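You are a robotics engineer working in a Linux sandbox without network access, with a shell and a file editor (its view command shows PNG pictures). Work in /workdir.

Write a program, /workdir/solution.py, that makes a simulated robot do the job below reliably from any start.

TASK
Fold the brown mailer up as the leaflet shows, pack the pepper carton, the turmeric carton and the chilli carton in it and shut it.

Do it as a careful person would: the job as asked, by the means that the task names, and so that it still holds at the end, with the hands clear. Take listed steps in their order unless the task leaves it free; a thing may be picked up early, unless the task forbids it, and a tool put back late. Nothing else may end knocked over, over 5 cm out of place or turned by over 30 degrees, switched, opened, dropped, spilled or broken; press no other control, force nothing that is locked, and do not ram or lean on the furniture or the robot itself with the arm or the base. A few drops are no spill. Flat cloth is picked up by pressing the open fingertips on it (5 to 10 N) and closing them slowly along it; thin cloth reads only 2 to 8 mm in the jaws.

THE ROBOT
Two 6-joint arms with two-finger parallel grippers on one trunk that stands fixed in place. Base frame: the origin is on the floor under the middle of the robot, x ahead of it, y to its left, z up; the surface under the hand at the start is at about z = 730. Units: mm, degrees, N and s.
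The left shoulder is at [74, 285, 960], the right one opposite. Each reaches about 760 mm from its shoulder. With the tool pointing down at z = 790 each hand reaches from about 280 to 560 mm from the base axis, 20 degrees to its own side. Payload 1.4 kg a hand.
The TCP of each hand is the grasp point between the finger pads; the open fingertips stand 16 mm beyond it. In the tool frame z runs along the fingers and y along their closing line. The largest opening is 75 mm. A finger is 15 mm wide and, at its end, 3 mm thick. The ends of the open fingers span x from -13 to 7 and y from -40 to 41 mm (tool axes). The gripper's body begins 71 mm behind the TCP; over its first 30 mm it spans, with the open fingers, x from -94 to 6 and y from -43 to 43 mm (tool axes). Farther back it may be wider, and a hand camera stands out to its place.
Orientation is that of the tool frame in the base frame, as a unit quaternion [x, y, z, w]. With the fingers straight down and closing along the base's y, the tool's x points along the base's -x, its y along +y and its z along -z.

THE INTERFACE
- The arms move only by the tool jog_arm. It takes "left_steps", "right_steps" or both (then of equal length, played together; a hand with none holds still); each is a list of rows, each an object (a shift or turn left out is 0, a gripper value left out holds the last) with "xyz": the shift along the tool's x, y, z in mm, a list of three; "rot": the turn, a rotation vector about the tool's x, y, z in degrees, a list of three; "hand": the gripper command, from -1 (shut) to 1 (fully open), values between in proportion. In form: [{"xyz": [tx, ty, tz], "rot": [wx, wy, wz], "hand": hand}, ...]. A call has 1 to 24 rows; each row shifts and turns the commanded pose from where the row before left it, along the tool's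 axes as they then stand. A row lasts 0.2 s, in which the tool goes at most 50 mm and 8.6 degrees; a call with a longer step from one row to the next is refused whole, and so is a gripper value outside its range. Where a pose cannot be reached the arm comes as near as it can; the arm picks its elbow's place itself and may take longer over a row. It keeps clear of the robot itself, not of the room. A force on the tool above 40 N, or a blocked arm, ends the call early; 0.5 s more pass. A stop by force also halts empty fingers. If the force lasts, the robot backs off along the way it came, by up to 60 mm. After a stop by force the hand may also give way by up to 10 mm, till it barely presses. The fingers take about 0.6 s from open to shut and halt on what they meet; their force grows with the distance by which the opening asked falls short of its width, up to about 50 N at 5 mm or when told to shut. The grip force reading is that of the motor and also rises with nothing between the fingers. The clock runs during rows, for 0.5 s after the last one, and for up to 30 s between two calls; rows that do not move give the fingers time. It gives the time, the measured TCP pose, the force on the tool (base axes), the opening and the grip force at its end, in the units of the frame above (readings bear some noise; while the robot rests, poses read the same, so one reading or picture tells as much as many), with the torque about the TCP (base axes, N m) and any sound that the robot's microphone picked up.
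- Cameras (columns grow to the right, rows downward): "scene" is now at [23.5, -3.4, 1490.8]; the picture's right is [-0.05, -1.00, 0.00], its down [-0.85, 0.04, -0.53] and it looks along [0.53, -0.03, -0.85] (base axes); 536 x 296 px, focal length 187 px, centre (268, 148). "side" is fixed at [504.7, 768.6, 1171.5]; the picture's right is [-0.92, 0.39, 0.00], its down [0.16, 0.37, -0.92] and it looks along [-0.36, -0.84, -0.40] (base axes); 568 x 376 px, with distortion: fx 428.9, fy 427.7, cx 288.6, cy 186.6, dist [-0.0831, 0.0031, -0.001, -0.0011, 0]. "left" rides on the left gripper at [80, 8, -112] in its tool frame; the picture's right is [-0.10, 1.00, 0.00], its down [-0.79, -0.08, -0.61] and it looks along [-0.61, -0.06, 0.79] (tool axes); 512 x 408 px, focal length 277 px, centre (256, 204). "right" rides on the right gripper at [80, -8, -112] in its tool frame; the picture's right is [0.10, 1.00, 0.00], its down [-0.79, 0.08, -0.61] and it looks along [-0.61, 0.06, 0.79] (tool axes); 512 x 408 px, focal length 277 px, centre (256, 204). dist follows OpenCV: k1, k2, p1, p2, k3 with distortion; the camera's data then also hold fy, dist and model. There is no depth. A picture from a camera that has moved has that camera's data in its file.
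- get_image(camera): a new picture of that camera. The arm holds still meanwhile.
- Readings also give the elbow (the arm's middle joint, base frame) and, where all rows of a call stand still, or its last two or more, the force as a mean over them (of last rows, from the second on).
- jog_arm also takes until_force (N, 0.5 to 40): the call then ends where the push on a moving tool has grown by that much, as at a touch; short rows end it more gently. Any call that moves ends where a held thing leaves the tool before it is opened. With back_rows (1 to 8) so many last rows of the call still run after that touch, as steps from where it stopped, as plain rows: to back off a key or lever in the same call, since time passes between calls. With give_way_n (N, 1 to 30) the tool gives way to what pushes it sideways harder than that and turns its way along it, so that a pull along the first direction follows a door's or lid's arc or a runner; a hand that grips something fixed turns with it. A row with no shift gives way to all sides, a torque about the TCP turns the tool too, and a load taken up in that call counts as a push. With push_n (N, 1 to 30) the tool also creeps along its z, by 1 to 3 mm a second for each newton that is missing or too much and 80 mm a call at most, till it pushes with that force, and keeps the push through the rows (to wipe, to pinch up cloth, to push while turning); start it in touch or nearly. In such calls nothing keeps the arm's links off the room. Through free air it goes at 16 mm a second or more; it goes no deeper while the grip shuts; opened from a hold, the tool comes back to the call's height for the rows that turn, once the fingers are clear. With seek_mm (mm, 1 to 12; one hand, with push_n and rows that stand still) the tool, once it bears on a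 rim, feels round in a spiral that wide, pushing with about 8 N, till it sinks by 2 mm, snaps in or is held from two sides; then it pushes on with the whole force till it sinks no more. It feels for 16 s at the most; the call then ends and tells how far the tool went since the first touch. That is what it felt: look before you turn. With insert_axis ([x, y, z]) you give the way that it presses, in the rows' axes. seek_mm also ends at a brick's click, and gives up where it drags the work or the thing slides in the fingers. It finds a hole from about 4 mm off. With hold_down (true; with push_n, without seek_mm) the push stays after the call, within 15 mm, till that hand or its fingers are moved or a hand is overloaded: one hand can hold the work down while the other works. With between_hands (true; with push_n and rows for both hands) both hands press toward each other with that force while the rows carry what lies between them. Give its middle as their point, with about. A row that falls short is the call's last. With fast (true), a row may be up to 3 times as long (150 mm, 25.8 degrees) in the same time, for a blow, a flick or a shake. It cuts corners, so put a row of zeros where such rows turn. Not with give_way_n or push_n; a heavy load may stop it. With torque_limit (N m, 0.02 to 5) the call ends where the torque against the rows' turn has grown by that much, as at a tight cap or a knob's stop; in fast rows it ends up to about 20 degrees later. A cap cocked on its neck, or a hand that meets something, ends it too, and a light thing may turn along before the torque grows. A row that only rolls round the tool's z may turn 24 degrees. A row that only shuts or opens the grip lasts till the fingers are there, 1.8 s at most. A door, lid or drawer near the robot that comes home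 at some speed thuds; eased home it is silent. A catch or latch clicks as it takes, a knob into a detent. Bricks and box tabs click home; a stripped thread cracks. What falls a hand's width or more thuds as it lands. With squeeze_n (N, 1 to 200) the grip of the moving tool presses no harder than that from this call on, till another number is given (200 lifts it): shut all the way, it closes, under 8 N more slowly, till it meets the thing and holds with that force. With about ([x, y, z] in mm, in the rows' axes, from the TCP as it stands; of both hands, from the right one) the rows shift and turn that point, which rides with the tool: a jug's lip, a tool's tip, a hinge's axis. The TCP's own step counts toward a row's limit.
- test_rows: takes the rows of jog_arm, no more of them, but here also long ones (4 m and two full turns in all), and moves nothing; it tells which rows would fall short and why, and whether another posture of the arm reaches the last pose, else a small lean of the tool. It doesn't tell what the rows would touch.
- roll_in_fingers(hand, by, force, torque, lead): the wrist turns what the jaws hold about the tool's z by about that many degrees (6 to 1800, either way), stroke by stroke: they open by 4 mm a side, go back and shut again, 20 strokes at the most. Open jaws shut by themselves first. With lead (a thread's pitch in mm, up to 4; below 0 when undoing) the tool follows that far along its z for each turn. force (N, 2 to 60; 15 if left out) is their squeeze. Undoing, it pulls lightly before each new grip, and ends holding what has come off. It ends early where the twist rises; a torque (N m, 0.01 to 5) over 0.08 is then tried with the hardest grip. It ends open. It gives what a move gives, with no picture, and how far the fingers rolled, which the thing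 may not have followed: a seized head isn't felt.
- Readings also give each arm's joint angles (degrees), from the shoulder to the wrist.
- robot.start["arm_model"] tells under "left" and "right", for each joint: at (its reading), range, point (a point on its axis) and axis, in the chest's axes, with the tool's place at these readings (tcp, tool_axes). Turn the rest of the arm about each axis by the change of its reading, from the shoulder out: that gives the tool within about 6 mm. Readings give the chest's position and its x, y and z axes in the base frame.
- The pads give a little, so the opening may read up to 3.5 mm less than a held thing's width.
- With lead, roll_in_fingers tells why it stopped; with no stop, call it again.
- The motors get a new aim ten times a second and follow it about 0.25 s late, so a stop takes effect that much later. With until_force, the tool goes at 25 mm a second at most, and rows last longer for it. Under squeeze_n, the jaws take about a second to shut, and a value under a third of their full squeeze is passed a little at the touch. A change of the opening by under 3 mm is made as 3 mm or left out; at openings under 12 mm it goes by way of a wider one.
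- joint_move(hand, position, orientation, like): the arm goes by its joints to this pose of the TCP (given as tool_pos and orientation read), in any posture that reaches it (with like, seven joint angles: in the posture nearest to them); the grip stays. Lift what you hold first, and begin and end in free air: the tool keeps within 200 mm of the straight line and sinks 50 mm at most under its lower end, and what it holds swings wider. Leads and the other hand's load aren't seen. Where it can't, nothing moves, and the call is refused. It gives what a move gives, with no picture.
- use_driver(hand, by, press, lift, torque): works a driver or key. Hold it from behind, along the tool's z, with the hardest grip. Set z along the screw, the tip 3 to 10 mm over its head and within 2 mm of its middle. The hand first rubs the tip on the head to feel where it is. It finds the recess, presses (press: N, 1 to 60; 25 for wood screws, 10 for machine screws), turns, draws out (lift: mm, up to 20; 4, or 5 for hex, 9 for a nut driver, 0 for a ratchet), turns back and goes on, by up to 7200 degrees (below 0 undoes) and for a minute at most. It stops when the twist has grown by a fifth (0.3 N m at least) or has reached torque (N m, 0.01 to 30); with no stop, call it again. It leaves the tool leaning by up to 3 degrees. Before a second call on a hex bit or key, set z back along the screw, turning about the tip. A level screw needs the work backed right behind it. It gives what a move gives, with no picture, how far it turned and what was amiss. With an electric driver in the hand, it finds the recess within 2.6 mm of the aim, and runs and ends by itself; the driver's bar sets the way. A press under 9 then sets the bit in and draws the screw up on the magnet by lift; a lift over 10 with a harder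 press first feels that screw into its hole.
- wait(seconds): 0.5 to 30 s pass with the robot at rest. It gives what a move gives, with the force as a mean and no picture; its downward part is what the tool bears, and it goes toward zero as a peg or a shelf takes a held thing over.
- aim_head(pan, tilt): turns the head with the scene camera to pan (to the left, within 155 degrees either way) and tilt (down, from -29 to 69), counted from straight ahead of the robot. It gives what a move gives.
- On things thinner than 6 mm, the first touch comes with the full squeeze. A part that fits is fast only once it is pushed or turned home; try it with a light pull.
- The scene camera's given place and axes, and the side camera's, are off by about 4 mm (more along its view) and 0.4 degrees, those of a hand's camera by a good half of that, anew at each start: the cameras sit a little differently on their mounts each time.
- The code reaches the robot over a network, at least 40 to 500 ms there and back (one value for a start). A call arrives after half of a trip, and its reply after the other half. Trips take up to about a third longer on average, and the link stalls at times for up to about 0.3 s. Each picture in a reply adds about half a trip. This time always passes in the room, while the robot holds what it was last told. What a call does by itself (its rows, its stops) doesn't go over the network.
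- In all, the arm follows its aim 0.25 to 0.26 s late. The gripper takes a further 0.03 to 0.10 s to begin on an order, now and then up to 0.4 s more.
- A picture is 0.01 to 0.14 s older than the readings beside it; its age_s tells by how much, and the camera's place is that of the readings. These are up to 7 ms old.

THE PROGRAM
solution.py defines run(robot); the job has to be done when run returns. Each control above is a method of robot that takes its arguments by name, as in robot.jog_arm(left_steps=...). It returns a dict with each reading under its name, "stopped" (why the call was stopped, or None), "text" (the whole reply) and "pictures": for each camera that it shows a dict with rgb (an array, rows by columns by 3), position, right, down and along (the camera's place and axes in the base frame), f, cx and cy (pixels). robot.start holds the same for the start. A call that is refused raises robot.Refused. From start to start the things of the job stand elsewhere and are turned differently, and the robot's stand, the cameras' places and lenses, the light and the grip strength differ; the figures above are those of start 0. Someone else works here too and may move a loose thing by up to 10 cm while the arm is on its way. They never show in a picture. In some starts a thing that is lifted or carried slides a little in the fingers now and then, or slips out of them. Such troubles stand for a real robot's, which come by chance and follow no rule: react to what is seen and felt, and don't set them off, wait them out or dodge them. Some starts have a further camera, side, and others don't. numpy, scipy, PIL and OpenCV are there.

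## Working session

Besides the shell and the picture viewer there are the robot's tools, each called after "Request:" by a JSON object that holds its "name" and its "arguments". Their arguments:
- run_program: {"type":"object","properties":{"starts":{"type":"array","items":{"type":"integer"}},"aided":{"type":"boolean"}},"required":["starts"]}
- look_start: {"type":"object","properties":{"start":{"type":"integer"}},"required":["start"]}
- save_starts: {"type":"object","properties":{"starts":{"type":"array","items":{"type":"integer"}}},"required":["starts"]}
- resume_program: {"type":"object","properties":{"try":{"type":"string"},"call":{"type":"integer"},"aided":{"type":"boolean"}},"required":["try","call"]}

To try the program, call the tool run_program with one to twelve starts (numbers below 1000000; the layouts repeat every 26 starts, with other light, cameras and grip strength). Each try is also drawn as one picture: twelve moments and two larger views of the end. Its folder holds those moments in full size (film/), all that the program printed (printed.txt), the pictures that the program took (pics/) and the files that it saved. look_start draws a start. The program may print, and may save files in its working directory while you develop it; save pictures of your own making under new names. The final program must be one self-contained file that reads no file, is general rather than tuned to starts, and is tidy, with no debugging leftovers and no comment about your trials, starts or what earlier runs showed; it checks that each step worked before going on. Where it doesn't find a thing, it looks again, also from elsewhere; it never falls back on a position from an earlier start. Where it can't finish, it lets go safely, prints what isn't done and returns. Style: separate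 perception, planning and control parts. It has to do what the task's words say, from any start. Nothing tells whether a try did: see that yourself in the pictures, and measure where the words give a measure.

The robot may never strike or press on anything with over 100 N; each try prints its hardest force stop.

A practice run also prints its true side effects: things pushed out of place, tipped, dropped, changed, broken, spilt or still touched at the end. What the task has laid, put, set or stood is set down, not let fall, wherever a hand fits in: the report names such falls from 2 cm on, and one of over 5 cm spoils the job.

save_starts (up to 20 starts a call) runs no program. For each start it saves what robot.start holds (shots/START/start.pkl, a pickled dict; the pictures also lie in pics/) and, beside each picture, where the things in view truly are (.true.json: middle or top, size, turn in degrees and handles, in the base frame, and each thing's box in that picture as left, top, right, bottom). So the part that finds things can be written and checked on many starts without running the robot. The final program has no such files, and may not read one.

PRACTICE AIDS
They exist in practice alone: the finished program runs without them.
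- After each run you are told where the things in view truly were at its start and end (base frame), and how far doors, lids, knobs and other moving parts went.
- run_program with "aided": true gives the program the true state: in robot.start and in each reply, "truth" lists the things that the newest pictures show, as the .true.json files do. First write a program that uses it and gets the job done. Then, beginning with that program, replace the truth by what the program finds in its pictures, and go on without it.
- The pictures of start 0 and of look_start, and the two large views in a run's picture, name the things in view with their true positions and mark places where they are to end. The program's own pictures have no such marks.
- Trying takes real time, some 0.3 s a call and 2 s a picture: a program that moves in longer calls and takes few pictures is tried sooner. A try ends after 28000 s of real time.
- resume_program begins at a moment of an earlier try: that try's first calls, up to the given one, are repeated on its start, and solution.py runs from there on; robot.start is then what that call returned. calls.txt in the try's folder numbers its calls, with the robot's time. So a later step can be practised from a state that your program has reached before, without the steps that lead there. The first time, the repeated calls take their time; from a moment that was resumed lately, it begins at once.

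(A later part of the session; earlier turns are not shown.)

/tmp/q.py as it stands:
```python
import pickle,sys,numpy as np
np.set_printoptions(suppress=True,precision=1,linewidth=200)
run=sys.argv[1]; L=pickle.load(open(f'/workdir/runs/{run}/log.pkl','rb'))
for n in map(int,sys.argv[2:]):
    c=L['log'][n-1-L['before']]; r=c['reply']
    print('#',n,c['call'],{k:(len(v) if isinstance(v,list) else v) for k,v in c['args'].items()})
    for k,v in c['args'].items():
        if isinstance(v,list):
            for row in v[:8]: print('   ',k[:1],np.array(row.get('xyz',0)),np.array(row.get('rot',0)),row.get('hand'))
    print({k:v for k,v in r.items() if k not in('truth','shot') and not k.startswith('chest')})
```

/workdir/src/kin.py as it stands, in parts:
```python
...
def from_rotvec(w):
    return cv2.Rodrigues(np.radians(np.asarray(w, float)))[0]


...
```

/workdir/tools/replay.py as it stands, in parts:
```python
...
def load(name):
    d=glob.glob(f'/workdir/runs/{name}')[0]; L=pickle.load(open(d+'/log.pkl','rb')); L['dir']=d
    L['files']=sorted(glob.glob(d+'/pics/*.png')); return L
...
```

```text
truly, at the end (base frame, mm): brown mailer middle [419.0, -105.0, 741.0], turned -116.0 degrees; pepper carton middle [438.0, -66.0, 750.0], turned 64.0 degrees; brown mailer inside top [422.0, -107.0, 742.0], turned -116.0 degrees; turmeric carton middle [425.0, -105.0, 750.0], turned 64.0 degrees; chilli carton middle [409.0, -148.0, 750.0], turned 62.0 degrees; brown mailer lid middle [420.0, -105.0, 802.0], turned to 77.0 degrees (shut 90.0, open 0.0); brown mailer tuck flap middle [379.0, -86.0, 789.0], turned to 100.0 degrees (shut 90.0, open 0.0); brown mailer right wall top middle [382.0, -180.0, 793.0], turned to 91.9 degrees (shut 90.0, open 0.0); brown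 mailer right lid wing middle [383.0, -169.0, 784.0], turned to 103.1 degrees (shut 90.0, open 0.0); brown mailer right front ear middle [358.0, -169.0, 765.0], turned to 89.4 degrees (shut 90.0, open 0.0); brown mailer front wall middle [377.0, -85.0, 767.0], turned to 89.3 degrees (shut 90.0, open 0.0); brown mailer right inner wall middle [383.0, -178.0, 768.0], turned to 87.3 degrees (shut 90.0, open 0.0); brown mailer right outer wall middle [381.0, -182.0, 767.0], turned to 89.5 degrees (shut 90.0, open 0.0); brown mailer right back ear middle [406.0, -192.0, 765.0], turned to 89.4 degrees (shut 90.0, open 0.0); brown mailer left wall top middle [455.0, -30.0, 793.0], turned to 90.8 degrees (shut 90.0, open 0.0); brown mailer back wall middle [460.0, -125.0, 767.0], turned to 91.1 degrees (shut 90.0, open 0.0)
truly, parts that move: brown mailer front wall turns from 90 (shut) to 0 (open) degrees: 0 at the start, 0 to 146.2 on the way, 89.3 at the end; brown mailer left front ear turns from 90 (shut) to 0 (open) degrees: -0 at the start, -5.4 to 172 on the way, 89.4 at the end; brown mailer right front ear turns from 90 (shut) to 0 (open) degrees: -0 at the start, -15.3 to 172 on the way, 89.4 at the end; brown mailer left inner wall turns from 90 (shut) to 0 (open) degrees: -0 at the start, -0 to 107.5 on the way, 88.4 at the end; brown mailer left outer wall turns from 90 (shut) to 0 (open) degrees: 0 at the start, -0.2 to 90.5 on the way, 89.5 at the end; brown mailer left wall top turns from 90 (shut) to 0 (open) degrees: -0 at the start, -1.2 to 101.1 on the way, 90.8 at the end; brown mailer right outer wall turns from 90 (shut) to 0 (open) degrees: 0 at the start, 0 to 90.5 on the way, 89.5 at the end; brown mailer right wall top turns from 90 (shut) to 0 (open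) degrees: -0 at the start, -0 to 100.1 on the way, 91.9 at the end
#0 0s looking for the blank
#11 16s folding the front wall up
While clearing the board: stopped in row 8 (left hand): the force on the tool passed its limit at 40 N (the readings are from after the stop); the commanded pose is now the measured one.
#83 136s lifting the lid
#102 179s folding the back wall up
#112 207s folding the ears in
#127 240s folding the ears in
#134 255s folding the ears in
#150 288s folding the ears in
#157 304s rolling the side walls in
#190 370s rolling the side walls in
#213 415s packing the pepper carton
#230 449s packing the turmeric carton
#249 489s packing the chilli carton
#275 538s pushing the cartons together
#285 555s shutting the lid
#339 667s shutting the lid
#368 734s shutting the lid
{'front': 89, 'fearL': 89, 'fearR': 89, 'innerL': 88, 'outerL': 90, 'topL': 91, 'outerR': 90, 'topR': 92, 'back': 91, 'innerR': 87, 'bearL': 89, 'wingL': 92, 'lid': 77, 'bearR': 89, 'wingR': 103, 'tuck': 100}
CRASH ensure:1931 < ensure:2527 < work:1953 < EXPERIMENT:2556 < run:2546 Failure('shutting the lid')

start 137: the program ran to its end; ended at 588 s after 330 calls; force stops 0; side effects: none; picture: runs/056_start137/film.png
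truly, at the start (base frame, mm): brown mailer middle [401.0, -66.0, 741.0], turned -45.0 degrees; pepper carton middle [216.0, 95.0, 748.0], turned 106.0 degrees; brown mailer inside top [404.0, -63.0, 742.0], turned -45.0 degrees; turmeric carton middle [538.0, -317.0, 748.0], turned 133.0 degrees; chilli carton middle [593.0, -133.0, 748.0], turned 123.0 degrees; brown mailer left inner wall middle [282.0, 53.0, 741.0], turned to -0.0 degrees (shut 90.0, open 0.0); brown mailer left wall top middle [302.0, 33.0, 741.0], turned to -0.0 degrees (shut 90.0, open 0.0); brown mailer left outer wall middle [322.0, 13.0, 741.0], turned to 0.0 degrees (shut 90.0, open 0.0); brown mailer left front ear middle [278.0, -43.0, 741.0], turned to -0.0 degrees (shut 90.0, open 0.0); brown mailer left back ear middle [378.0, 57.0, 741.0], turned to 0.0 degrees (shut 90.0, open 0.0); brown mailer left lid wing middle [434.0, 104.0, 741.0], turned to 0.0 degrees (shut 90.0, open 0.0); brown mailer front wall middle [350.0, -116.0, 741.0], turned to 0.0 degrees (shut 90.0, open 0.0); brown mailer back wall middle [452.0, -15.0, 741.0], turned to -0.0 degrees (shut 90.0, open 0.0); sample parcel work board middle [449.0, -18.0, 735.0], turned -45.0 degrees; brown mailer right front ear middle [424.0, -188.0, 741.0], turned to -0.0 degrees (shut 90.0, open 0.0); brown mailer lid middle [502.0, 35.0, 741.0], turned to -0.0 degrees (shut 90.0, open 0.0)
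truly, at the end (base frame, mm): brown mailer middle [384.0, -28.0, 741.0], turned -92.0 degrees; pepper carton middle [395.0, 11.0, 750.0], turned 85.0 degrees; brown mailer inside top [388.0, -28.0, 742.0], turned -92.0 degrees; turmeric carton middle [392.0, -28.0, 750.0], turned 85.0 degrees; chilli carton middle [387.0, -68.0, 750.0], turned 85.0 degrees; brown mailer right wall top middle [381.0, -112.0, 793.0], turned to 85.9 degrees (shut 90.0, open 0.0); brown mailer left wall top middle [387.0, 56.0, 793.0], turned to 88.8 degrees (shut 90.0, open 0.0); brown mailer right lid wing middle [380.0, -101.0, 775.0], turned to 103.3 degrees (shut 90.0, open 0.0); brown mailer right front ear middle [354.0, -110.0, 766.0], turned to 89.4 degrees (shut 90.0, open 0.0); brown mailer left front ear middle [360.0, 57.0, 766.0], turned to 89.4 degrees (shut 90.0, open 0.0); brown mailer left lid wing middle [385.0, 49.0, 774.0], turned to 93.0 degrees (shut 90.0, open 0.0); brown mailer right inner wall middle [381.0, -109.0, 768.0], turned to 93.3 degrees (shut 90.0, open 0.0); brown mailer right outer wall middle [381.0, -114.0, 767.0], turned to 89.5 degrees (shut 90.0, open 0.0); brown mailer left inner wall middle [387.0, 53.0, 768.0], turned to 90.4 degrees (shut 90.0, open 0.0); brown mailer left outer wall middle [387.0, 58.0, 767.0], turned to 89.5 degrees (shut 90.0, open 0.0); brown mailer lid middle [384.0, -28.0, 793.0], turned to 88.4 degrees (shut 90.0, open 0.0)
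truly, parts that move: brown mailer left inner wall turns from 90 (shut) to 0 (open) degrees: -0 at the start, -0 to 114.1 on the way, 90.4 at the end; brown mailer left wall top turns from 90 (shut) to 0 (open) degrees: -0 at the start, -1 to 100.8 on the way, 88.8 at the end; brown mailer left outer wall turns from 90 (shut) to 0 (open) degrees: 0 at the start, -0.1 to 90.5 on the way, 89.5 at the end; brown mailer left front ear turns from 90 (shut) to 0 (open) degrees: -0 at the start, -6.3 to 172 on the way, 89.4 at the end; brown mailer left back ear turns from 90 (shut) to 0 (open) degrees: 0 at the start, -37.5 to 172 on the way, 89.4 at the end; brown mailer left lid wing turns from 90 (shut) to 0 (open) degrees: 0 at the start, -8.1 to 172.1 on the way, 93 at the end; brown mailer front wall turns from 90 (shut) to 0 (open) degrees: 0 at the start, 0 to 147.5 on the way, 89 at the end; brown mailer back wall turns from 90 (shut) to 0 (open) degrees: -0 at the start, -0 to 155.4 on the way, 91.5 at the end
#0 0s looking for the blank
#11 14s folding the front wall up
#74 110s lifting the lid
#93 147s folding the back wall up
#103 174s folding the ears in
#118 204s folding the ears in
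#125 217s folding the ears in
#141 246s folding the ears in
#148 259s rolling the side walls in
#172 308s rolling the side walls in
#195 349s packing the pepper carton
#232 406s packing the turmeric carton
#249 439s packing the chilli carton
#266 469s pushing the cartons together
#276 483s shutting the lid
{'innerL': 90, 'topL': 89, 'outerL': 90, 'fearL': 89, 'bearL': 89, 'wingL': 93, 'front': 89, 'back': 92, 'fearR': 89, 'lid': 88, 'innerR': 93, 'topR': 86, 'outerR': 90, 'bearR': 89, 'wingR': 103, 'tuck': 91}
ALL DONE 582.6

start 141: the program ran to its end; ended at 643 s after 311 calls; force stops 0; side effects: none; picture: runs/056_start141/film.png
truly, at the start (base frame, mm): brown mailer middle [435.0, -63.0, 741.0], turned -46.0 degrees; pepper carton middle [272.0, 220.0, 748.0], turned 31.0 degrees; brown mailer inside top [438.0, -60.0, 742.0], turned -46.0 degrees; turmeric carton middle [694.0, -294.0, 748.0], turned -10.0 degrees; chilli carton middle [658.0, -108.0, 748.0], turned 100.0 degrees; brown mailer front wall middle [384.0, -113.0, 741.0], turned to 0.0 degrees (shut 90.0, open 0.0); brown mailer right front ear middle [456.0, -186.0, 741.0], turned to -0.0 degrees (shut 90.0, open 0.0); brown mailer left front ear middle [313.0, -38.0, 741.0], turned to -0.0 degrees (shut 90.0, open 0.0); brown mailer right outer wall middle [513.0, -143.0, 741.0], turned to 0.0 degrees (shut 90.0, open 0.0); brown mailer left inner wall middle [318.0, 57.0, 741.0], turned to -0.0 degrees (shut 90.0, open 0.0); brown mailer right wall top middle [533.0, -164.0, 741.0], turned to -0.0 degrees (shut 90.0, open 0.0); brown mailer left wall top middle [337.0, 38.0, 741.0], turned to -0.0 degrees (shut 90.0, open 0.0); brown mailer right inner wall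 middle [552.0, -183.0, 741.0], turned to -0.0 degrees (shut 90.0, open 0.0); brown mailer left outer wall middle [357.0, 17.0, 741.0], turned to 0.0 degrees (shut 90.0, open 0.0); brown mailer back wall middle [487.0, -13.0, 741.0], turned to -0.0 degrees (shut 90.0, open 0.0); brown mailer left back ear middle [413.0, 60.0, 741.0], turned to 0.0 degrees (shut 90.0, open 0.0)
truly, at the end (base frame, mm): brown mailer middle [387.0, 9.0, 741.0], turned -93.0 degrees; pepper carton middle [394.0, 45.0, 750.0], turned 85.0 degrees; brown mailer inside top [391.0, 9.0, 742.0], turned -93.0 degrees; turmeric carton middle [395.0, 5.0, 750.0], turned -95.0 degrees; chilli carton middle [393.0, -34.0, 750.0], turned 84.0 degrees; brown mailer right wall top middle [382.0, -75.0, 793.0], turned to 89.3 degrees (shut 90.0, open 0.0); brown mailer left wall top middle [391.0, 92.0, 793.0], turned to 89.7 degrees (shut 90.0, open 0.0); brown mailer right lid wing middle [382.0, -64.0, 775.0], turned to 103.3 degrees (shut 90.0, open 0.0); brown mailer right front ear middle [356.0, -73.0, 766.0], turned to 89.4 degrees (shut 90.0, open 0.0); brown mailer left front ear middle [364.0, 94.0, 766.0], turned to 89.4 degrees (shut 90.0, open 0.0); brown mailer left lid wing middle [389.0, 86.0, 774.0], turned to 92.2 degrees (shut 90.0, open 0.0); brown mailer right inner wall middle [383.0, -72.0, 768.0], turned to 89.9 degrees (shut 90.0, open 0.0); brown mailer right outer wall middle [382.0, -77.0, 767.0], turned to 89.5 degrees (shut 90.0, open 0.0); brown mailer lid middle [386.0, 9.0, 793.0], turned to 88.5 degrees (shut 90.0, open 0.0); brown mailer left inner wall middle [391.0, 90.0, 768.0], turned to 89.5 degrees (shut 90.0, open 0.0); brown mailer left outer wall middle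 [391.0, 95.0, 767.0], turned to 89.5 degrees (shut 90.0, open 0.0)
truly, parts that move: brown mailer front wall turns from 90 (shut) to 0 (open) degrees: 0 at the start, 0 to 147 on the way, 89 at the end; brown mailer right front ear turns from 90 (shut) to 0 (open) degrees: -0 at the start, -16.6 to 172 on the way, 89.4 at the end; brown mailer left front ear turns from 90 (shut) to 0 (open) degrees: -0 at the start, -6.7 to 172 on the way, 89.4 at the end; brown mailer right outer wall turns from 90 (shut) to 0 (open) degrees: 0 at the start, 0 to 90.5 on the way, 89.5 at the end; brown mailer left inner wall turns from 90 (shut) to 0 (open) degrees: -0 at the start, -0 to 113.2 on the way, 89.5 at the end; brown mailer right wall top turns from 90 (shut) to 0 (open) degrees: -0 at the start, -0 to 98.1 on the way, 89.3 at the end; brown mailer left wall top turns from 90 (shut) to 0 (open) degrees: -0 at the start, -0.9 to 103.3 on the way, 89.7 at the end; brown mailer right inner wall turns from 90 (shut) to 0 (open) degrees: -0 at the start, -0 to 109.6 on the way, 89.9 at the end
#0 0s looking for the blank
#11 16s folding the front wall up
#58 96s lifting the lid
#77 138s folding the back wall up
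#87 168s folding the ears in
#102 202s folding the ears in
#109 217s folding the ears in
#125 251s folding the ears in
#132 266s rolling the side walls in
#156 321s rolling the side walls in
#179 368s packing the pepper carton
#205 419s packing the turmeric carton
#231 474s packing the chilli carton
#248 508s pushing the cartons together
#258 525s shutting the lid
{'front': 89, 'fearR': 89, 'fearL': 89, 'outerR': 90, 'innerL': 90, 'topR': 89, 'topL': 90, 'innerR': 90, 'outerL': 90, 'back': 92, 'bearL': 89, 'wingL': 92, 'lid': 88, 'bearR': 89, 'wingR': 103, 'tuck': 91}
ALL DONE 636.9
```

```bash
cd /workdir; grep -v "go_to_view" runs/056_start149/trace.txt | awk -F'[# ]' '$2>=69 && $2<=170' | cut -c1-220
```

```text
#69 112s look21 rl 0.78 0.6s dM[ 4.9 -0.3 -1.5] fearL=-6:+7 fearR=-6:+7 front=76:-0
#69 112s == lifting the lid
#70 117s pinch_wall/reach M370,-50,-85
#71 120s lift_lid/pinch_wall M369,-53,-86 front=90 |l [ 41 -47  37] F[ 2 -3  2] w1
#72 122s lift_lid/pinch_wall M371,-30,-89 tilt2 |l [ 68 -40  38] F[-3 -1  5] w1
#76 126s look22 rr 0.79 0.2s dM[ 4.5 -0.1 -1.1] fearL=-6:+7 fearR=-6:+7
#77 129s lift_lid/reach M371,-29,-89 tilt1
#78 131s action2/lift_lid M372,-25,-89 tilt10 topL=2 outerL=8 bearL=4 |r [ 99 149   3] F[ 0 -2  0] w0 |l [ 54 -45  47] F[-3  2  4] w1
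#79 133s action2/lift_lid M372,-22,-89 tilt4 outerL=1 front=75 wingR=2 |l [ 50 -45  79] F[-1  1 -2] w30
#81 140s press/reach M371,-20,-88 tilt4 bearL=1
#82 142s lift_lid/press M372,-20,-88 back=4 wingR=9 |l [ 70 -12  -3] F[ 6 -2 16] w0
#83 142s look23 r 0.87 0.1s dM[ 7.4 -0.  -0.4] fearL=-7:+8
#85 151s action2/lift_lid M368,-24,-89 bearL=-3 back=48 lid=4 wingR=22 |r [148 137  43] F[0 0 0] w0
#86 152s withdraw/shift M367,-21,-89 |l [ 93 -13  37] F[-1  3 -2] w0
#89 156s look24 rl 0.82 1.0s dM[ 4.4  0.4 -1.4] fearL=-7:+7 bearL=-3:+5 fearR=-6:+5 back?=47:+1 lid?=4:-6 wingR=22:-1
#89 156s == folding the back wall up
#90 164s press/reach M367,-21,-89
#91 166s fold_back/press M367,-21,-89 topL=-1 |l [167  -5  -2] F[ 6 -3 25] w54
#92 170s action2/fold_back M367,-22,-89 back=130 lid=2 |r [52  1 57] F[-1  4 -0] w0
#93 172s action2/fold_back M364,-19,-89 bearL=-11 back=146 lid=16 bearR=-10 wingR=13 |r [49 -4 31] F[ 1 -3  4] w0
#93 172s TROUBLE stopped in row 8 (right hand): the force on the tool passed its limit at 40 N (the readings are from after the stop); the commanded pose is now the measured one
#94 174s withdraw/shift M354,-18,-93 fearL=-4 bearL=-3 back=112 lid=11 bearR=-1 |r [65 -0 75] F[-0  1 -1] w0
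#95 176s withdraw/shift M326,-13,-107 back=82 |l [184   8  50] F[ 1  1 -2] w54
#96 178s clear_hands/shift M323,-13,-109 front=58 lid=9 |r [100  -0 199] F[ 1 -1 -2] w0
#97 180s clear_hands/shift M323,-13,-109 back=77 |l [239   2 190] F[-0 -2 -1] w54
#100 183s look25 rl 0.40 REJECTED 0.8s
#100 183s look26 rl 0.80 FAR 3.8s dM[ 3.5  0.7 -0.9] fearR=-6:+5 front=58:+15 back?=77:-4 lid=9:+4 wingR=13:+5
#103 190s look27 rl 0.79 0.2s dM[ 3.4  1.3 -1.1] fearR=-6:+4 front=58:+14
#103 190s == folding the back wall up
#104 194s pinch_wall/reach M323,-13,-109
#105 197s hold_wall/pinch_wall M323,-13,-109 |l [ 50 -37  57] F[-0 -3  1] w0
#105 197s TROUBLE the front wall is not between the fingers
#106 199s withdraw/shift M323,-13,-109 |l [ 83 -40  94] F[-1 -3 -1] w45
#107 201s clear_hands/shift M323,-13,-109 |r [202  66 198] F[-1 -1 -2] w75
#108 203s clear_hands/shift M323,-13,-109 |l [125 -58 206] F[-2 -2 -1] w45
#111 206s look28 rl 0.88 0.6s dM[ 4.1  2.4 -1.3] front=58:-1
#114 210s look29 rl 0.90 0.2s dM[ 3.2  1.1 -1.2]
#114 210s == folding the back wall up
#115 214s pinch_wall/reach M323,-13,-109
#116 217s hold_wall/pinch_wall M336,-21,-111 front=84 back=72 |l [ 49 -34  58] F[-0 -2  1] w1
#117 219s hold_wall/pinch_wall M378,-25,-91 tilt1 front=87 |l [39 -7 60] F[ 0 -2  1] w1
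#118 220s square_up/hold_wall M377,-23,-90 |l [ 49 -43  58] F[ 2 -3  6] w1
#122 224s look30 rr 0.88 0.2s dM[ 5.4  0.9 -1.5]
#123 226s withdraw/shift M377,-23,-90 front=76 |l [ 83 -50  96] F[-2  0 -2] w40
#126 229s look31 rl 0.87 0.6s dM[ 5.1  1.2 -1.4] front=76:+1
#127 235s press/reach M377,-23,-90
#128 237s fold_back/press M377,-23,-90 |l [164  -3  -0] F[ 2 -0  4] w54
#129 238s fold_back/press M377,-23,-90 |l [163  -4  -1] F[ 4 -3 12] w54
#130 242s action2/fold_back M377,-24,-90 back=131 |r [55 -1 54] F[-1  5 -2] w0
#131 244s action2/fold_back M377,-24,-90 bearL=-16 fearR=-3 back=152 lid=23 bearR=-16 |r [ 57 -13  22] F[ 4 -1 20] w0
#133 254s action2/fold_back M380,-24,-90 bearL=-25 back=160 lid=14 bearR=-25 |r [137  80  45] F[ 0 -0  0] w0
#134 255s withdraw/shift M380,-24,-90 |l [184   8  48] F[-0  1 -2] w54
#137 259s look32 rl 0.84 1.6s dM[ 4.4  0.8 -0.7] bearL?=-25:+1 front=53:-0 back?=160:-64 lid=10:+1 bearR=-25:+2 wingR=13:+1
#137 259s == folding the ears in
#138 268s pinch_wall/reach M380,-24,-90 back=96
#139 271s hold_wall/pinch_wall M382,-21,-89 tilt1 front=89 back=92 |r [ 58 -44  35] F[ 0 -3  1] w1
#140 272s hold_wall/pinch_wall M377,-19,-89 |r [ 55 -49  34] F[-1  3 -2] w1
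#141 273s fold_ear/hold_wall M377,-19,-89 |r [ 59 -43  33] F[-1  2  6] w1
#145 277s look33 ll 0.85 0.2s dM[ 3.8  0.9 -0.7]
#146 282s fold_ear/reach M376,-19,-89
#147 287s action2/fold_ear M379,-34,-95 topL=1 bearL=10 front=91 wingL=46 back=82 lid=1 |l [56 70 49] F[14  1  6] w0
#148 289s action2/fold_ear M371,-27,-89 bearL=4 wingL=20 |l [103  -4  65] F[-1  1 -2] w0
#152 296s look34 ll 0.86 5.6s dM[ 3.7  1.  -1.2] bearL?=4:+0 fearR=-4:-15~3 wingL=20:-2 back=94:+0
#153 304s withdraw/shift M372,-26,-89 front=70 |r [ 83 -46  75] F[-0 -0 -2] w40
#153 304s == folding the ears in
#154 307s pinch_wall/reach M372,-26,-89
#155 310s hold_wall/pinch_wall M374,-24,-88 front=89 back=90 |r [ 59 -44  33] F[-0 -2  0] w1
#156 311s hold_wall/pinch_wall M374,-23,-89 |r [ 55 -45  33] F[ 1 -2  1] w1
#157 312s fold_ear/hold_wall M374,-23,-89 |r [ 60 -46  32] F[ 1 -0 11] w1
#161 316s look35 ll 0.89 0.3s dM[ 3.9  1.  -0.5] fearR=-4:-14
#162 321s fold_ear/reach M374,-23,-89
#163 326s action2/fold_ear M375,-28,-91 wingL=40 back=115 lid=-7 |l [46 54 45] F[5 1 5] w0
#164 328s action2/fold_ear M369,-23,-87 wingL=35 lid=-5 |l [104  -1  64] F[-0  2 -3] w0
#168 334s look36 ll 0.86 1.2s dM[ 3.9  1.6 -1.3] bearL?=3:-0 fearR=-4:-14 wingL=21:+1 back=95:+0
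#169 338s withdraw/shift M371,-24,-89 front=70 |r [ 87 -47  73] F[-1  0 -2] w40
#169 338s == folding the ears in
#170 341s pinch_wall/reach M371,-24,-89
```

```bash
cd /workdir; for d in runs/05[3456]_*; do grep -h "action2/fold_back" $d/trace.txt | sed -n 2p | sed "s/.*action2.fold_back//; s/^/${d:5} /" | cut -c1-150; done; tools/py /tmp/q.py 056_start149 92 93 2>/dev/null | cut -c1-400 | head -60
```

```text
053_start54  M379,7,-91 bearL=-14 back=150 lid=24 bearR=-13 wingR=17 |r [ 54 -13  25] F[ 3 -2 16] w0
053_start57  M390,52,-91 bearL=-14 back=150 lid=23 bearR=-14 wingR=16 |r [ 54 -11  24] F[ 4 -2 14] w0
053_start58  M386,49,-92 bearL=-13 front=41 back=150 lid=23 bearR=-13 wingR=17 |r [ 56 -13  25] F[ 5 -2 14] w0
053_start59  M375,-28,-90 bearL=-14 back=150 lid=24 fearR=-4 front=39 bearR=-13 wingR=17 |r [ 53 -12  25] F[ 2 -1 14] w0
053_start60  M383,57,-92 bearL=-14 back=150 lid=23 bearR=-13 wingR=16 |r [ 54 -12  24] F[ 4 -2 15] w0
053_start62  M363,-18,-92 front=36 bearR=-15 back=151 wingR=17 lid=24 bearL=-15 |r [ 53 -14  25] F[ 3 -1 16] w0
053_start65  M367,-19,-91 bearL=-14 back=151 fearR=-4 lid=22 bearR=-14 wingR=14 |r [53 -9 24] F[ 3 -0 15] w0
053_start66  M366,-22,-90 bearL=-15 back=151 lid=23 front=37 fearR=-3 wingR=17 bearR=-15 |r [ 54 -13  24] F[ 4 -2 16] w0
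053_start70  M378,8,-92 bearL=-14 back=151 lid=22 bearR=-14 wingR=17 |r [ 54 -10  24] F[ 2  1 15] w0
053_start72  M385,47,-92 bearL=-14 back=150 lid=24 fearR=-2 bearR=-14 wingR=17 |r [ 54 -12  25] F[ 3 -2 14] w0
053_start74  M392,49,-91 bearL=-13 back=150 lid=24 bearR=-13 wingR=16 |r [ 54 -11  25] F[ 4 -2 14] w0
053_start76  M377,5,-91 bearL=-13 back=150 lid=24 bearR=-12 wingR=17 |r [ 53 -11  25] F[ 3 -2 14] w0
054_start103  M377,3,-91 front=38 bearL=-15 back=151 lid=24 bearR=-14 wingR=17 |r [ 54 -14  24] F[ 2  2 15] w0
054_start79  M374,2,-91 bearL=-14 back=150 lid=23 bearR=-14 wingR=16 |r [ 55 -11  24] F[ 3 -1 16] w0
054_start81  M388,11,-91 front=40 bearL=-13 back=150 lid=24 bearR=-13 wingR=17 |r [ 53 -12  25] F[ 4 -2 15] w0
054_start87  M391,49,-92 bearL=-14 front=39 back=150 lid=24 bearR=-14 wingR=16 |r [ 54 -13  25] F[ 4 -2 15] w0
054_start89  M385,-1,-92 bearL=-13 back=150 lid=24 bearR=-13 wingR=17 |r [ 55 -14  25] F[ 3 -1 15] w0
054_start90  M385,3,-91 bearL=-14 back=151 front=37 lid=24 fearR=-5 bearR=-14 wingR=20 |r [ 52 -14  24] F[ 3 -2 16] w0
054_start93  M368,-20,-90 bearL=-14 back=150 lid=24 fearR=-4 bearR=-14 wingR=17 |r [ 54 -12  25] F[ 4 -2 16] w0
054_start94  M378,6,-91 bearL=-14 front=39 back=150 lid=24 bearR=-14 wingR=16 |r [ 55 -13  25] F[ 3 -1 15] w0
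054_start95  M373,-27,-89 bearL=-17 back=151 lid=24 bearR=-16 wingR=17 |r [ 53 -13  24] F[ 3  1 16] w0
054_start97  M371,-25,-90 bearL=-14 front=39 back=151 fearR=-4 lid=23 bearR=-14 wingR=17 |r [ 54 -12  24] F[ 2 -1 15] w0
054_start99  M372,-22,-91 bearL=-17 back=152 lid=24 bearR=-17 wingR=17 |r [ 53 -12  24] F[ 2  3 17] w0
055_start106  M377,4,-90 bearL=-13 back=150 lid=24 bearR=-13 wingR=16 |r [ 54 -12  25] F[ 1  1 14] w0
055_start110  M389,50,-92 bearL=-13 back=150 lid=24 bearR=-13 wingR=16 |r [ 55 -12  25] F[ 4 -1 14] w0
055_start113  M386,53,-92 bearL=-14 front=40 back=151 lid=23 bearR=-14 wingR=17 |r [ 55 -12  24] F[ 3 -1 14] w0
055_start116  M372,15,-91 bearL=-14 back=150 lid=24 bearR=-14 wingR=17 |r [ 54 -12  25] F[ 4 -1 14] w0
055_start118  M366,-23,-90 bearL=-14 fearR=-4 back=151 lid=24 wingR=17 bearR=-14 |r [ 54 -12  24] F[ 3  0 15] w0
055_start122  M377,4,-91 bearL=-13 back=150 lid=24 bearR=-13 wingR=17 |r [ 53 -12  25] F[ 2  0 15] w0
055_start124  M383,50,-92 bearL=-13 back=150 lid=24 bearR=-13 wingR=17 |r [ 54 -11  25] F[ 4 -1 14] w0
055_start126  M396,42,-92 bearL=-14 front=38 back=150 lid=24 bearR=-14 wingR=17 |r [ 53 -14  24] F[ 4 -2 16] w0
055_start75  M392,0,-90 bearL=-13 back=150 lid=24 bearR=-12 wingR=17 |r [ 54 -13  25] F[ 2  1 14] w0
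056_start108  M373,9,-90 bearL=-15 back=151 lid=23 bearR=-15 wingR=16 |r [ 54 -12  25] F[ 5 -0 15] w0
056_start118  M365,-24,-91 front=37 bearL=-14 back=151 lid=24 wingR=16 bearR=-14 |r [ 54 -13  24] F[ 4 -2 15] w0
056_start131  M370,13,-91 bearL=-14 back=151 front=39 lid=23 bearR=-14 wingR=17 |r [ 53 -12  24] F[ 3 -1 16] w0
056_start133  M386,-1,-91 back=150 bearL=-14 lid=24 bearR=-14 wingR=18 |r [ 55 -14  24] F[ 5 -2 14] w0
056_start134  M377,9,-91 front=37 bearL=-15 back=152 lid=23 bearR=-15 wingR=17 |r [ 53 -12  24] F[ 4 -1 16] w0
056_start137  M374,-24,-91 bearL=-13 front=39 back=150 fearR=-4 lid=24 bearR=-13 wingR=17 |r [ 54 -13  25] F[ 2 -1 15] w0
056_start141  M380,11,-90 back=150 bearL=-13 lid=24 bearR=-13 wingR=17 |r [ 54 -11  25] F[ 4 -2 15] w0
056_start143  M371,-21,-90 front=40 bearL=-13 back=150 lid=24 bearR=-13 wingR=17 |r [ 53 -13  26] F[ 4 -2 14] w0
056_start149  M364,-19,-89 bearL=-11 back=146 lid=16 bearR=-10 wingR=13 |r [49 -4 31] F[ 1 -3  4] w0
056_start154  M377,4,-91 bearL=-14 back=150 lid=24 bearR=-13 wingR=17 |r [ 53 -12  24] F[ 4 -2 15] w0
# 92 jog_arm {'right_steps': 17}
    r [ 2.8  7.8 11.6] [0.  0.5 0.3] None
    r [ 2.7  7.8 11.6] [0.  0.5 0.3] None
    r [ 2.6  7.7 11.6] [0.  0.5 0.3] None
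    r [ 2.6  7.7 11.6] [0.  0.5 0.3] None
    r [ 2.5  7.7 11.6] [0.  0.5 0.3] None
    r [ 2.4  7.7 11.7] [0.  0.5 0.3] None
    r [ 2.3  7.7 11.7] [0.  0.5 0.3] None
    r [10.9  6.8 -4.1] [0.4 1.  0.7] None
{'stopped': None, 'time': 169.9, 'left_tool_pos': [361.5, 149.6, 755.8], 'left_orientation': [0.666, 0.662, -0.25, 0.236], 'left_contact_force': [-2.2, 4.5, 24.2], 'left_moment': [-0.01, -0.22, -0.02], 'left_gripper_width': 53.9, 'left_grasp_force': 0.1, 'left_joint angles': [14.1, 30.2, 0.0, 127.6, 11.9, 50.9, -72.5], 'left_elbow': [208.0, 262.9, 1187.9], 'right_tool_pos': [374.4, -82.6, 815.2], 
# 93 jog_arm {'right_steps': 8}
    r [ 0.2 -2.8  5.4] [ 2.6 -0.7 -0. ] None
    r [ 0.2 -2.6  5.5] [ 2.6 -0.7 -0. ] None
    r [ 0.3 -2.3  5.6] [ 2.6 -0.7 -0. ] None
    r [ 0.4 -2.   5.7] [ 2.6 -0.7 -0. ] None
    r [-0.9 -1.7  4.5] [ 2.1 -0.9 -0.1] None
    r [-0.8 -1.5  4.6] [ 2.1 -0.9 -0.1] None
    r [-0.7 -1.3  4.6] [ 2.1 -0.8 -0.1] None
    r [ 0.4 -0.8  3.7] [2.1 0.  0. ] None
{'stopped': 'stopped in row 8 (right hand): the force on the tool passed its limit at 40 N (the readings are from after the stop); the commanded pose is now the measured one', 'time': 172.3, 'left_tool_pos': [363.0, 146.9, 758.5], 'left_orientation': [0.665, 0.659, -0.254, 0.244], 'left_contact_force': [-0.7, 0.0, 2.6], 'left_moment': [-0.05, 0.02, 0.01], 'left_gripper_width': 54.0, 'left_grasp_fo
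```

```bash
cd /workdir; cat > /tmp/j.py <<'EOF'
import pickle,sys,numpy as np
np.set_printoptions(suppress=True,precision=1,linewidth=200)
L=pickle.load(open(f'/workdir/runs/{sys.argv[1]}/log.pkl','rb'))
for c in map(int,sys.argv[2:]):
    e=L['log'][c-1-L['before']]; r=e['reply']
    print(c,e['call'],{k:len(v) for k,v in e['args'].items() if isinstance(v,list)})
    for h in ('right','left'): print('  ',h,r[h+'_tool_pos'],'F',r[h+'_contact_force'],'M',r[h+'_moment'],'q',r[h+'_joint angles'])
    print('  ',{k:v for k,v in r.items() if k not in ('truth',) and not k.startswith(('left_','right_','chest'))})
    print('  ',{t['name'][13:]:t['now'] for t in r.get('truth') or [] if 'now' in t})
EOF
python3 /tmp/j.py 056_start149 92 93 130 131; python3 /tmp/j.py 056_start118 103 104; ls runs/056_start149/film
```

```text
92 jog_arm {'right_steps': 17}
   right [374.4, -82.6, 815.2] F [3.9, 1.0, -0.5] M [0.04, 0.02, 0.01] q [19.2, 40.5, 0.0, 96.5, 41.0, 57.5, 20.0]
   left [361.5, 149.6, 755.8] F [-2.2, 4.5, 24.2] M [-0.01, -0.22, -0.02] q [14.1, 30.2, 0.0, 127.6, 11.9, 50.9, -72.5]
   {'stopped': None, 'time': 169.9, "right joints allow a turn about the tool's z of": [100.0, -140.0], 'head pan, tilt': [0.1, 57.9]}
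   {'left inner wall': 1.0, 'left wall top': -0.9, 'right lid wing': 22.6, 'left outer wall': -0.1, 'lid': 2.3, 'right back ear': 0.1, 'left back ear': -3.3, 'back wall': 130.1, 'left front ear': -7.3, 'right outer wall': 0.0, 'right front ear': -6.3}
93 jog_arm {'right_steps': 8}
   right [364.4, -77.0, 791.4] F [-3.2, -0.8, 3.7] M [0.01, -0.02, -0.02] q [25.3, 41.1, 0.0, 96.7, 40.3, 71.2, 25.9]
   left [363.0, 146.9, 758.5] F [-0.7, 0.0, 2.6] M [-0.05, 0.02, 0.01] q [14.0, 30.0, 0.0, 127.5, 11.6, 49.9, -72.5]
   {'stopped': 'stopped in row 8 (right hand): the force on the tool passed its limit at 40 N (the readings are from after the stop); the commanded pose is now the measured one', 'time': 172.3, "right joints allow a turn about the tool's z of": [90.0, -150.0], 'head pan, tilt': [0.1, 57.9], 'stops so far': '1, the hardest at 40 N', 'stopped in row 8 (right hand)': 'the force on the tool passed its limit at 40 N (the readings are from after the stop); the commanded pose is now the measured one'}
   {'left inner wall': 0.6, 'left wall top': -0.7, 'left outer wall': 0.1, 'right lid wing': 13.1, 'right back ear': -10.3, 'left back ear': -11.0, 'lid': 15.6, 'back wall': 145.9, 'right outer wall': 0.2, 'right front ear': -5.9, 'left lid wing': -1.0}
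130 jog_arm {'right_steps': 15}
   right [382.2, -87.6, 811.9] F [4.6, 1.2, -1.7] M [0.07, 0.03, 0.02] q [18.5, 41.7, 0.0, 94.6, 42.1, 58.9, 20.2]
   left [376.8, 144.2, 757.5] F [-1.6, 4.1, 10.0] M [-0.03, 0.04, -0.05] q [13.8, 32.5, 0.0, 123.1, 14.6, 49.7, -74.3]
   {'stopped': None, 'time': 241.8, "right joints allow a turn about the tool's z of": [100.0, -140.0], 'head pan, tilt': [0.1, 57.9], 'stops so far': '1, the hardest at 40 N'}
   {'left inner wall': 0.3, 'left wall top': -0.2, 'right lid wing': 13.1, 'left outer wall': -0.0, 'right back ear': -0.7, 'lid': 8.8, 'left back ear': -2.8, 'right outer wall': 0.1, 'right front ear': -5.9, 'back wall': 130.8, 'left front ear': -4.3}
131 jog_arm {'right_steps': 8}
   right [368.9, -84.8, 782.0] F [-0.6, -3.6, 19.5] M [0.03, -0.09, 0.08] q [25.7, 43.4, 0.0, 94.0, 42.8, 75.8, 26.7]
   left [377.0, 144.2, 757.4] F [-1.0, 3.5, 10.1] M [0.02, 0.08, -0.05] q [13.8, 32.5, 0.0, 123.1, 14.5, 49.6, -74.2]
   {'stopped': None, 'time': 244.2, "right joints allow a turn about the tool's z of": [90.0, -150.0], 'head pan, tilt': [0.1, 57.9], 'stops so far': '1, the hardest at 40 N'}
   {'left inner wall': 0.3, 'left wall top': -0.2, 'right lid wing': 13.0, 'right back ear': -16.0, 'left outer wall': -0.0, 'right outer wall': 0.1, 'left back ear': -16.4, 'lid': 22.6, 'back wall': 152.3, 'right front ear': -3.0, 'left lid wing': -0.9}
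103 jog_arm {'right_steps': 17}
   right [368.3, -83.2, 808.7] F [4.3, 1.5, -1.1] M [0.04, 0.01, 0.03] q [20.9, 38.3, 0.0, 99.9, 37.7, 61.7, 20.6]
   left [365.5, 148.8, 754.8] F [-1.0, 5.3, 24.9] M [-0.01, -0.26, -0.11] q [13.8, 32.3, 0.0, 123.9, 16.3, 50.4, -73.5]
   {'stopped': None, 'time': 169.8, "right joints allow a turn about the tool's z of": [100.0, -140.0], 'head pan, tilt': [0.0, 58.0]}
   {'left inner wall': 1.0, 'left wall top': -0.9, 'right lid wing': 22.1, 'left outer wall': -0.1, 'lid': 2.4, 'right back ear': 0.2, 'left back ear': -1.3, 'back wall': 131.0, 'right front ear': -3.7, 'right outer wall': 0.0, 'left front ear': -4.5}
104 jog_arm {'right_steps': 8}
   right [356.3, -79.2, 780.2] F [-1.6, -3.6, 14.9] M [0.12, 0.06, 0.02] q [28.7, 40.9, 0.0, 98.1, 39.6, 78.9, 27.4]
   left [365.6, 149.1, 754.7] F [-1.6, 5.9, 24.3] M [0.0, -0.27, -0.14] q [13.8, 32.3, 0.0, 123.9, 16.2, 50.3, -73.5]
   {'stopped': None, 'time': 172.1, "right joints allow a turn about the tool's z of": [90.0, -150.0], 'head pan, tilt': [0.0, 58.0]}
   {'left inner wall': 1.0, 'left wall top': -0.9, 'right lid wing': 16.3, 'left outer wall': -0.0, 'right back ear': -14.1, 'right outer wall': 0.0, 'lid': 23.8, 'back wall': 151.0, 'left back ear': -14.3, 'right front ear': -3.6, 'front wall': 37.4}
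00_0s.png
01_28s.png
02_52s.png
03_77s.png
04_106s.png
05_137s.png
06_166s.png
07_214s.png
08_271s.png
09_338s.png
10_424s.png
11_476s.png
```

```bash
cd /workdir; cat > /tmp/k.py <<'EOF'
import pickle,sys,numpy as np
from scipy.spatial.transform import Rotation as Rot
np.set_printoptions(suppress=True,precision=1,linewidth=200)
L=pickle.load(open(f'/workdir/runs/{sys.argv[1]}/log.pkl','rb')); h=sys.argv[2]; want=list(map(int,sys.argv[3:]))
def P(r): 
    T=np.eye(4); T[:3,:3]=Rot.from_quat(r[h+'_orientation']).as_matrix(); T[:3,3]=r[h+'_tool_pos']; return T
T=P(L['start'])
for c,e in enumerate(L['log'],1):
    for row in e['args'].get(h+'_steps') or []:
        D=np.eye(4); D[:3,:3]=Rot.from_rotvec(row['rot'],degrees=True).as_matrix(); D[:3,3]=row['xyz']; T=T@D
        if c in want and c==want[-1]: print('     ',T[:3,3])
    if c in want: print(c,'cmd',T[:3,3],'read',np.array(e['reply'][h+'_tool_pos']),'F',e['reply'][h+'_contact_force'])
    if e['reply'].get('stopped') and e['args'].get(h+'_steps'): T=P(e['reply'])
EOF
python3 /tmp/k.py 056_start149 right 92 93; python3 /tmp/k.py 056_start149 right 130 131;  python3 /tmp/k.py 056_start118 right 103 104; grep -h "action2/fold_back" runs/056_start1{18,08,31,43}/trace.txt | cut -c1-140
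```

```text
92 cmd [371.6 -84.4 815.9] read [374.4 -82.6 815.2] F [3.9, 1.0, -0.5]
      [370.4 -84.2 810. ]
      [369.3 -83.9 804. ]
      [368.2 -83.6 798.1]
      [367.  -83.3 792.2]
      [367.4 -83.3 787.3]
      [367.8 -83.3 782.4]
      [368.1 -83.3 777.5]
      [367.4 -83.2 773.8]
93 cmd [367.4 -83.2 773.8] read [364.4 -77.  791.4] F [-3.2, -0.8, 3.7]
130 cmd [381.  -86.8 815.6] read [382.2 -87.6 811.9] F [4.6, 1.2, -1.7]
      [379.9 -86.5 809.6]
      [378.7 -86.2 803.6]
      [377.6 -85.9 797.7]
      [376.5 -85.5 791.7]
      [376.9 -85.6 786.8]
      [377.2 -85.6 781.9]
      [377.5 -85.5 777.1]
      [376.8 -85.4 773.3]
131 cmd [376.8 -85.4 773.3] read [368.9 -84.8 782. ] F [-0.6, -3.6, 19.5]
103 cmd [367.4 -83.5 808.8] read [368.3 -83.2 808.7] F [4.3, 1.5, -1.1]
      [366.6 -83.4 803.3]
      [365.7 -83.2 797.8]
      [364.9 -82.9 792.4]
      [364.  -82.6 786.9]
      [364.6 -82.7 782.5]
      [365.2 -82.7 778. ]
      [365.8 -82.7 773.6]
      [365.2 -82.6 770.2]
104 cmd [365.2 -82.6 770.2] read [356.3 -79.2 780.2] F [-1.6, -3.6, 14.9]
#103 170s action2/fold_back M365,-23,-91 back=131 lid=2 |r [54 -1 57] F[-2  4 -1] w0
#104 172s action2/fold_back M365,-24,-91 front=37 bearL=-14 back=151 lid=24 wingR=16 bearR=-14 |r [ 54 -13  24] F[ 4 -2 15] w0
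#106 181s action2/fold_back M365,-24,-91 front=34 bearL=-17 back=156 lid=18 bearR=-17 |r [135  78  46] F[-1 -3  1] w0
#122 218s action2/fold_back M373,9,-90 back=132 |r [52 -0 55] F[-1  4  0] w0
#123 220s action2/fold_back M373,9,-90 bearL=-15 back=151 lid=23 bearR=-15 wingR=16 |r [ 54 -12  25] F[ 5 -0 15] w0
#125 230s action2/fold_back M373,9,-90 bearL=-22 fearL=-3 back=158 front=33 lid=15 bearR=-22 |r [134  79  47] F[0 2 1] w0
#96 158s action2/fold_back M370,13,-91 back=129 lid=2 |r [52 -0 58] F[-1  5 -2] w0
#97 161s action2/fold_back M370,13,-91 bearL=-14 back=151 front=39 lid=23 bearR=-14 wingR=17 |r [ 53 -12  24] F[ 3 -1 16] w0
#99 170s action2/fold_back M370,12,-91 bearL=-18 back=156 front=35 lid=16 bearR=-18 |r [133  79  45] F[-0 -4  0] w0
#101 178s action2/fold_back M371,-21,-90 back=130 lid=2 |r [52 -0 59] F[-0  5 -2] w0
#102 181s action2/fold_back M371,-21,-90 front=40 bearL=-13 back=150 lid=24 bearR=-13 wingR=17 |r [ 53 -13  26] F[ 4 -2 14] w0
#104 190s action2/fold_back M371,-22,-90 fearL=-3 front=36 bearL=-15 back=154 lid=19 bearR=-15 |r [133  79  48] F[-1 -6  1] w0
```

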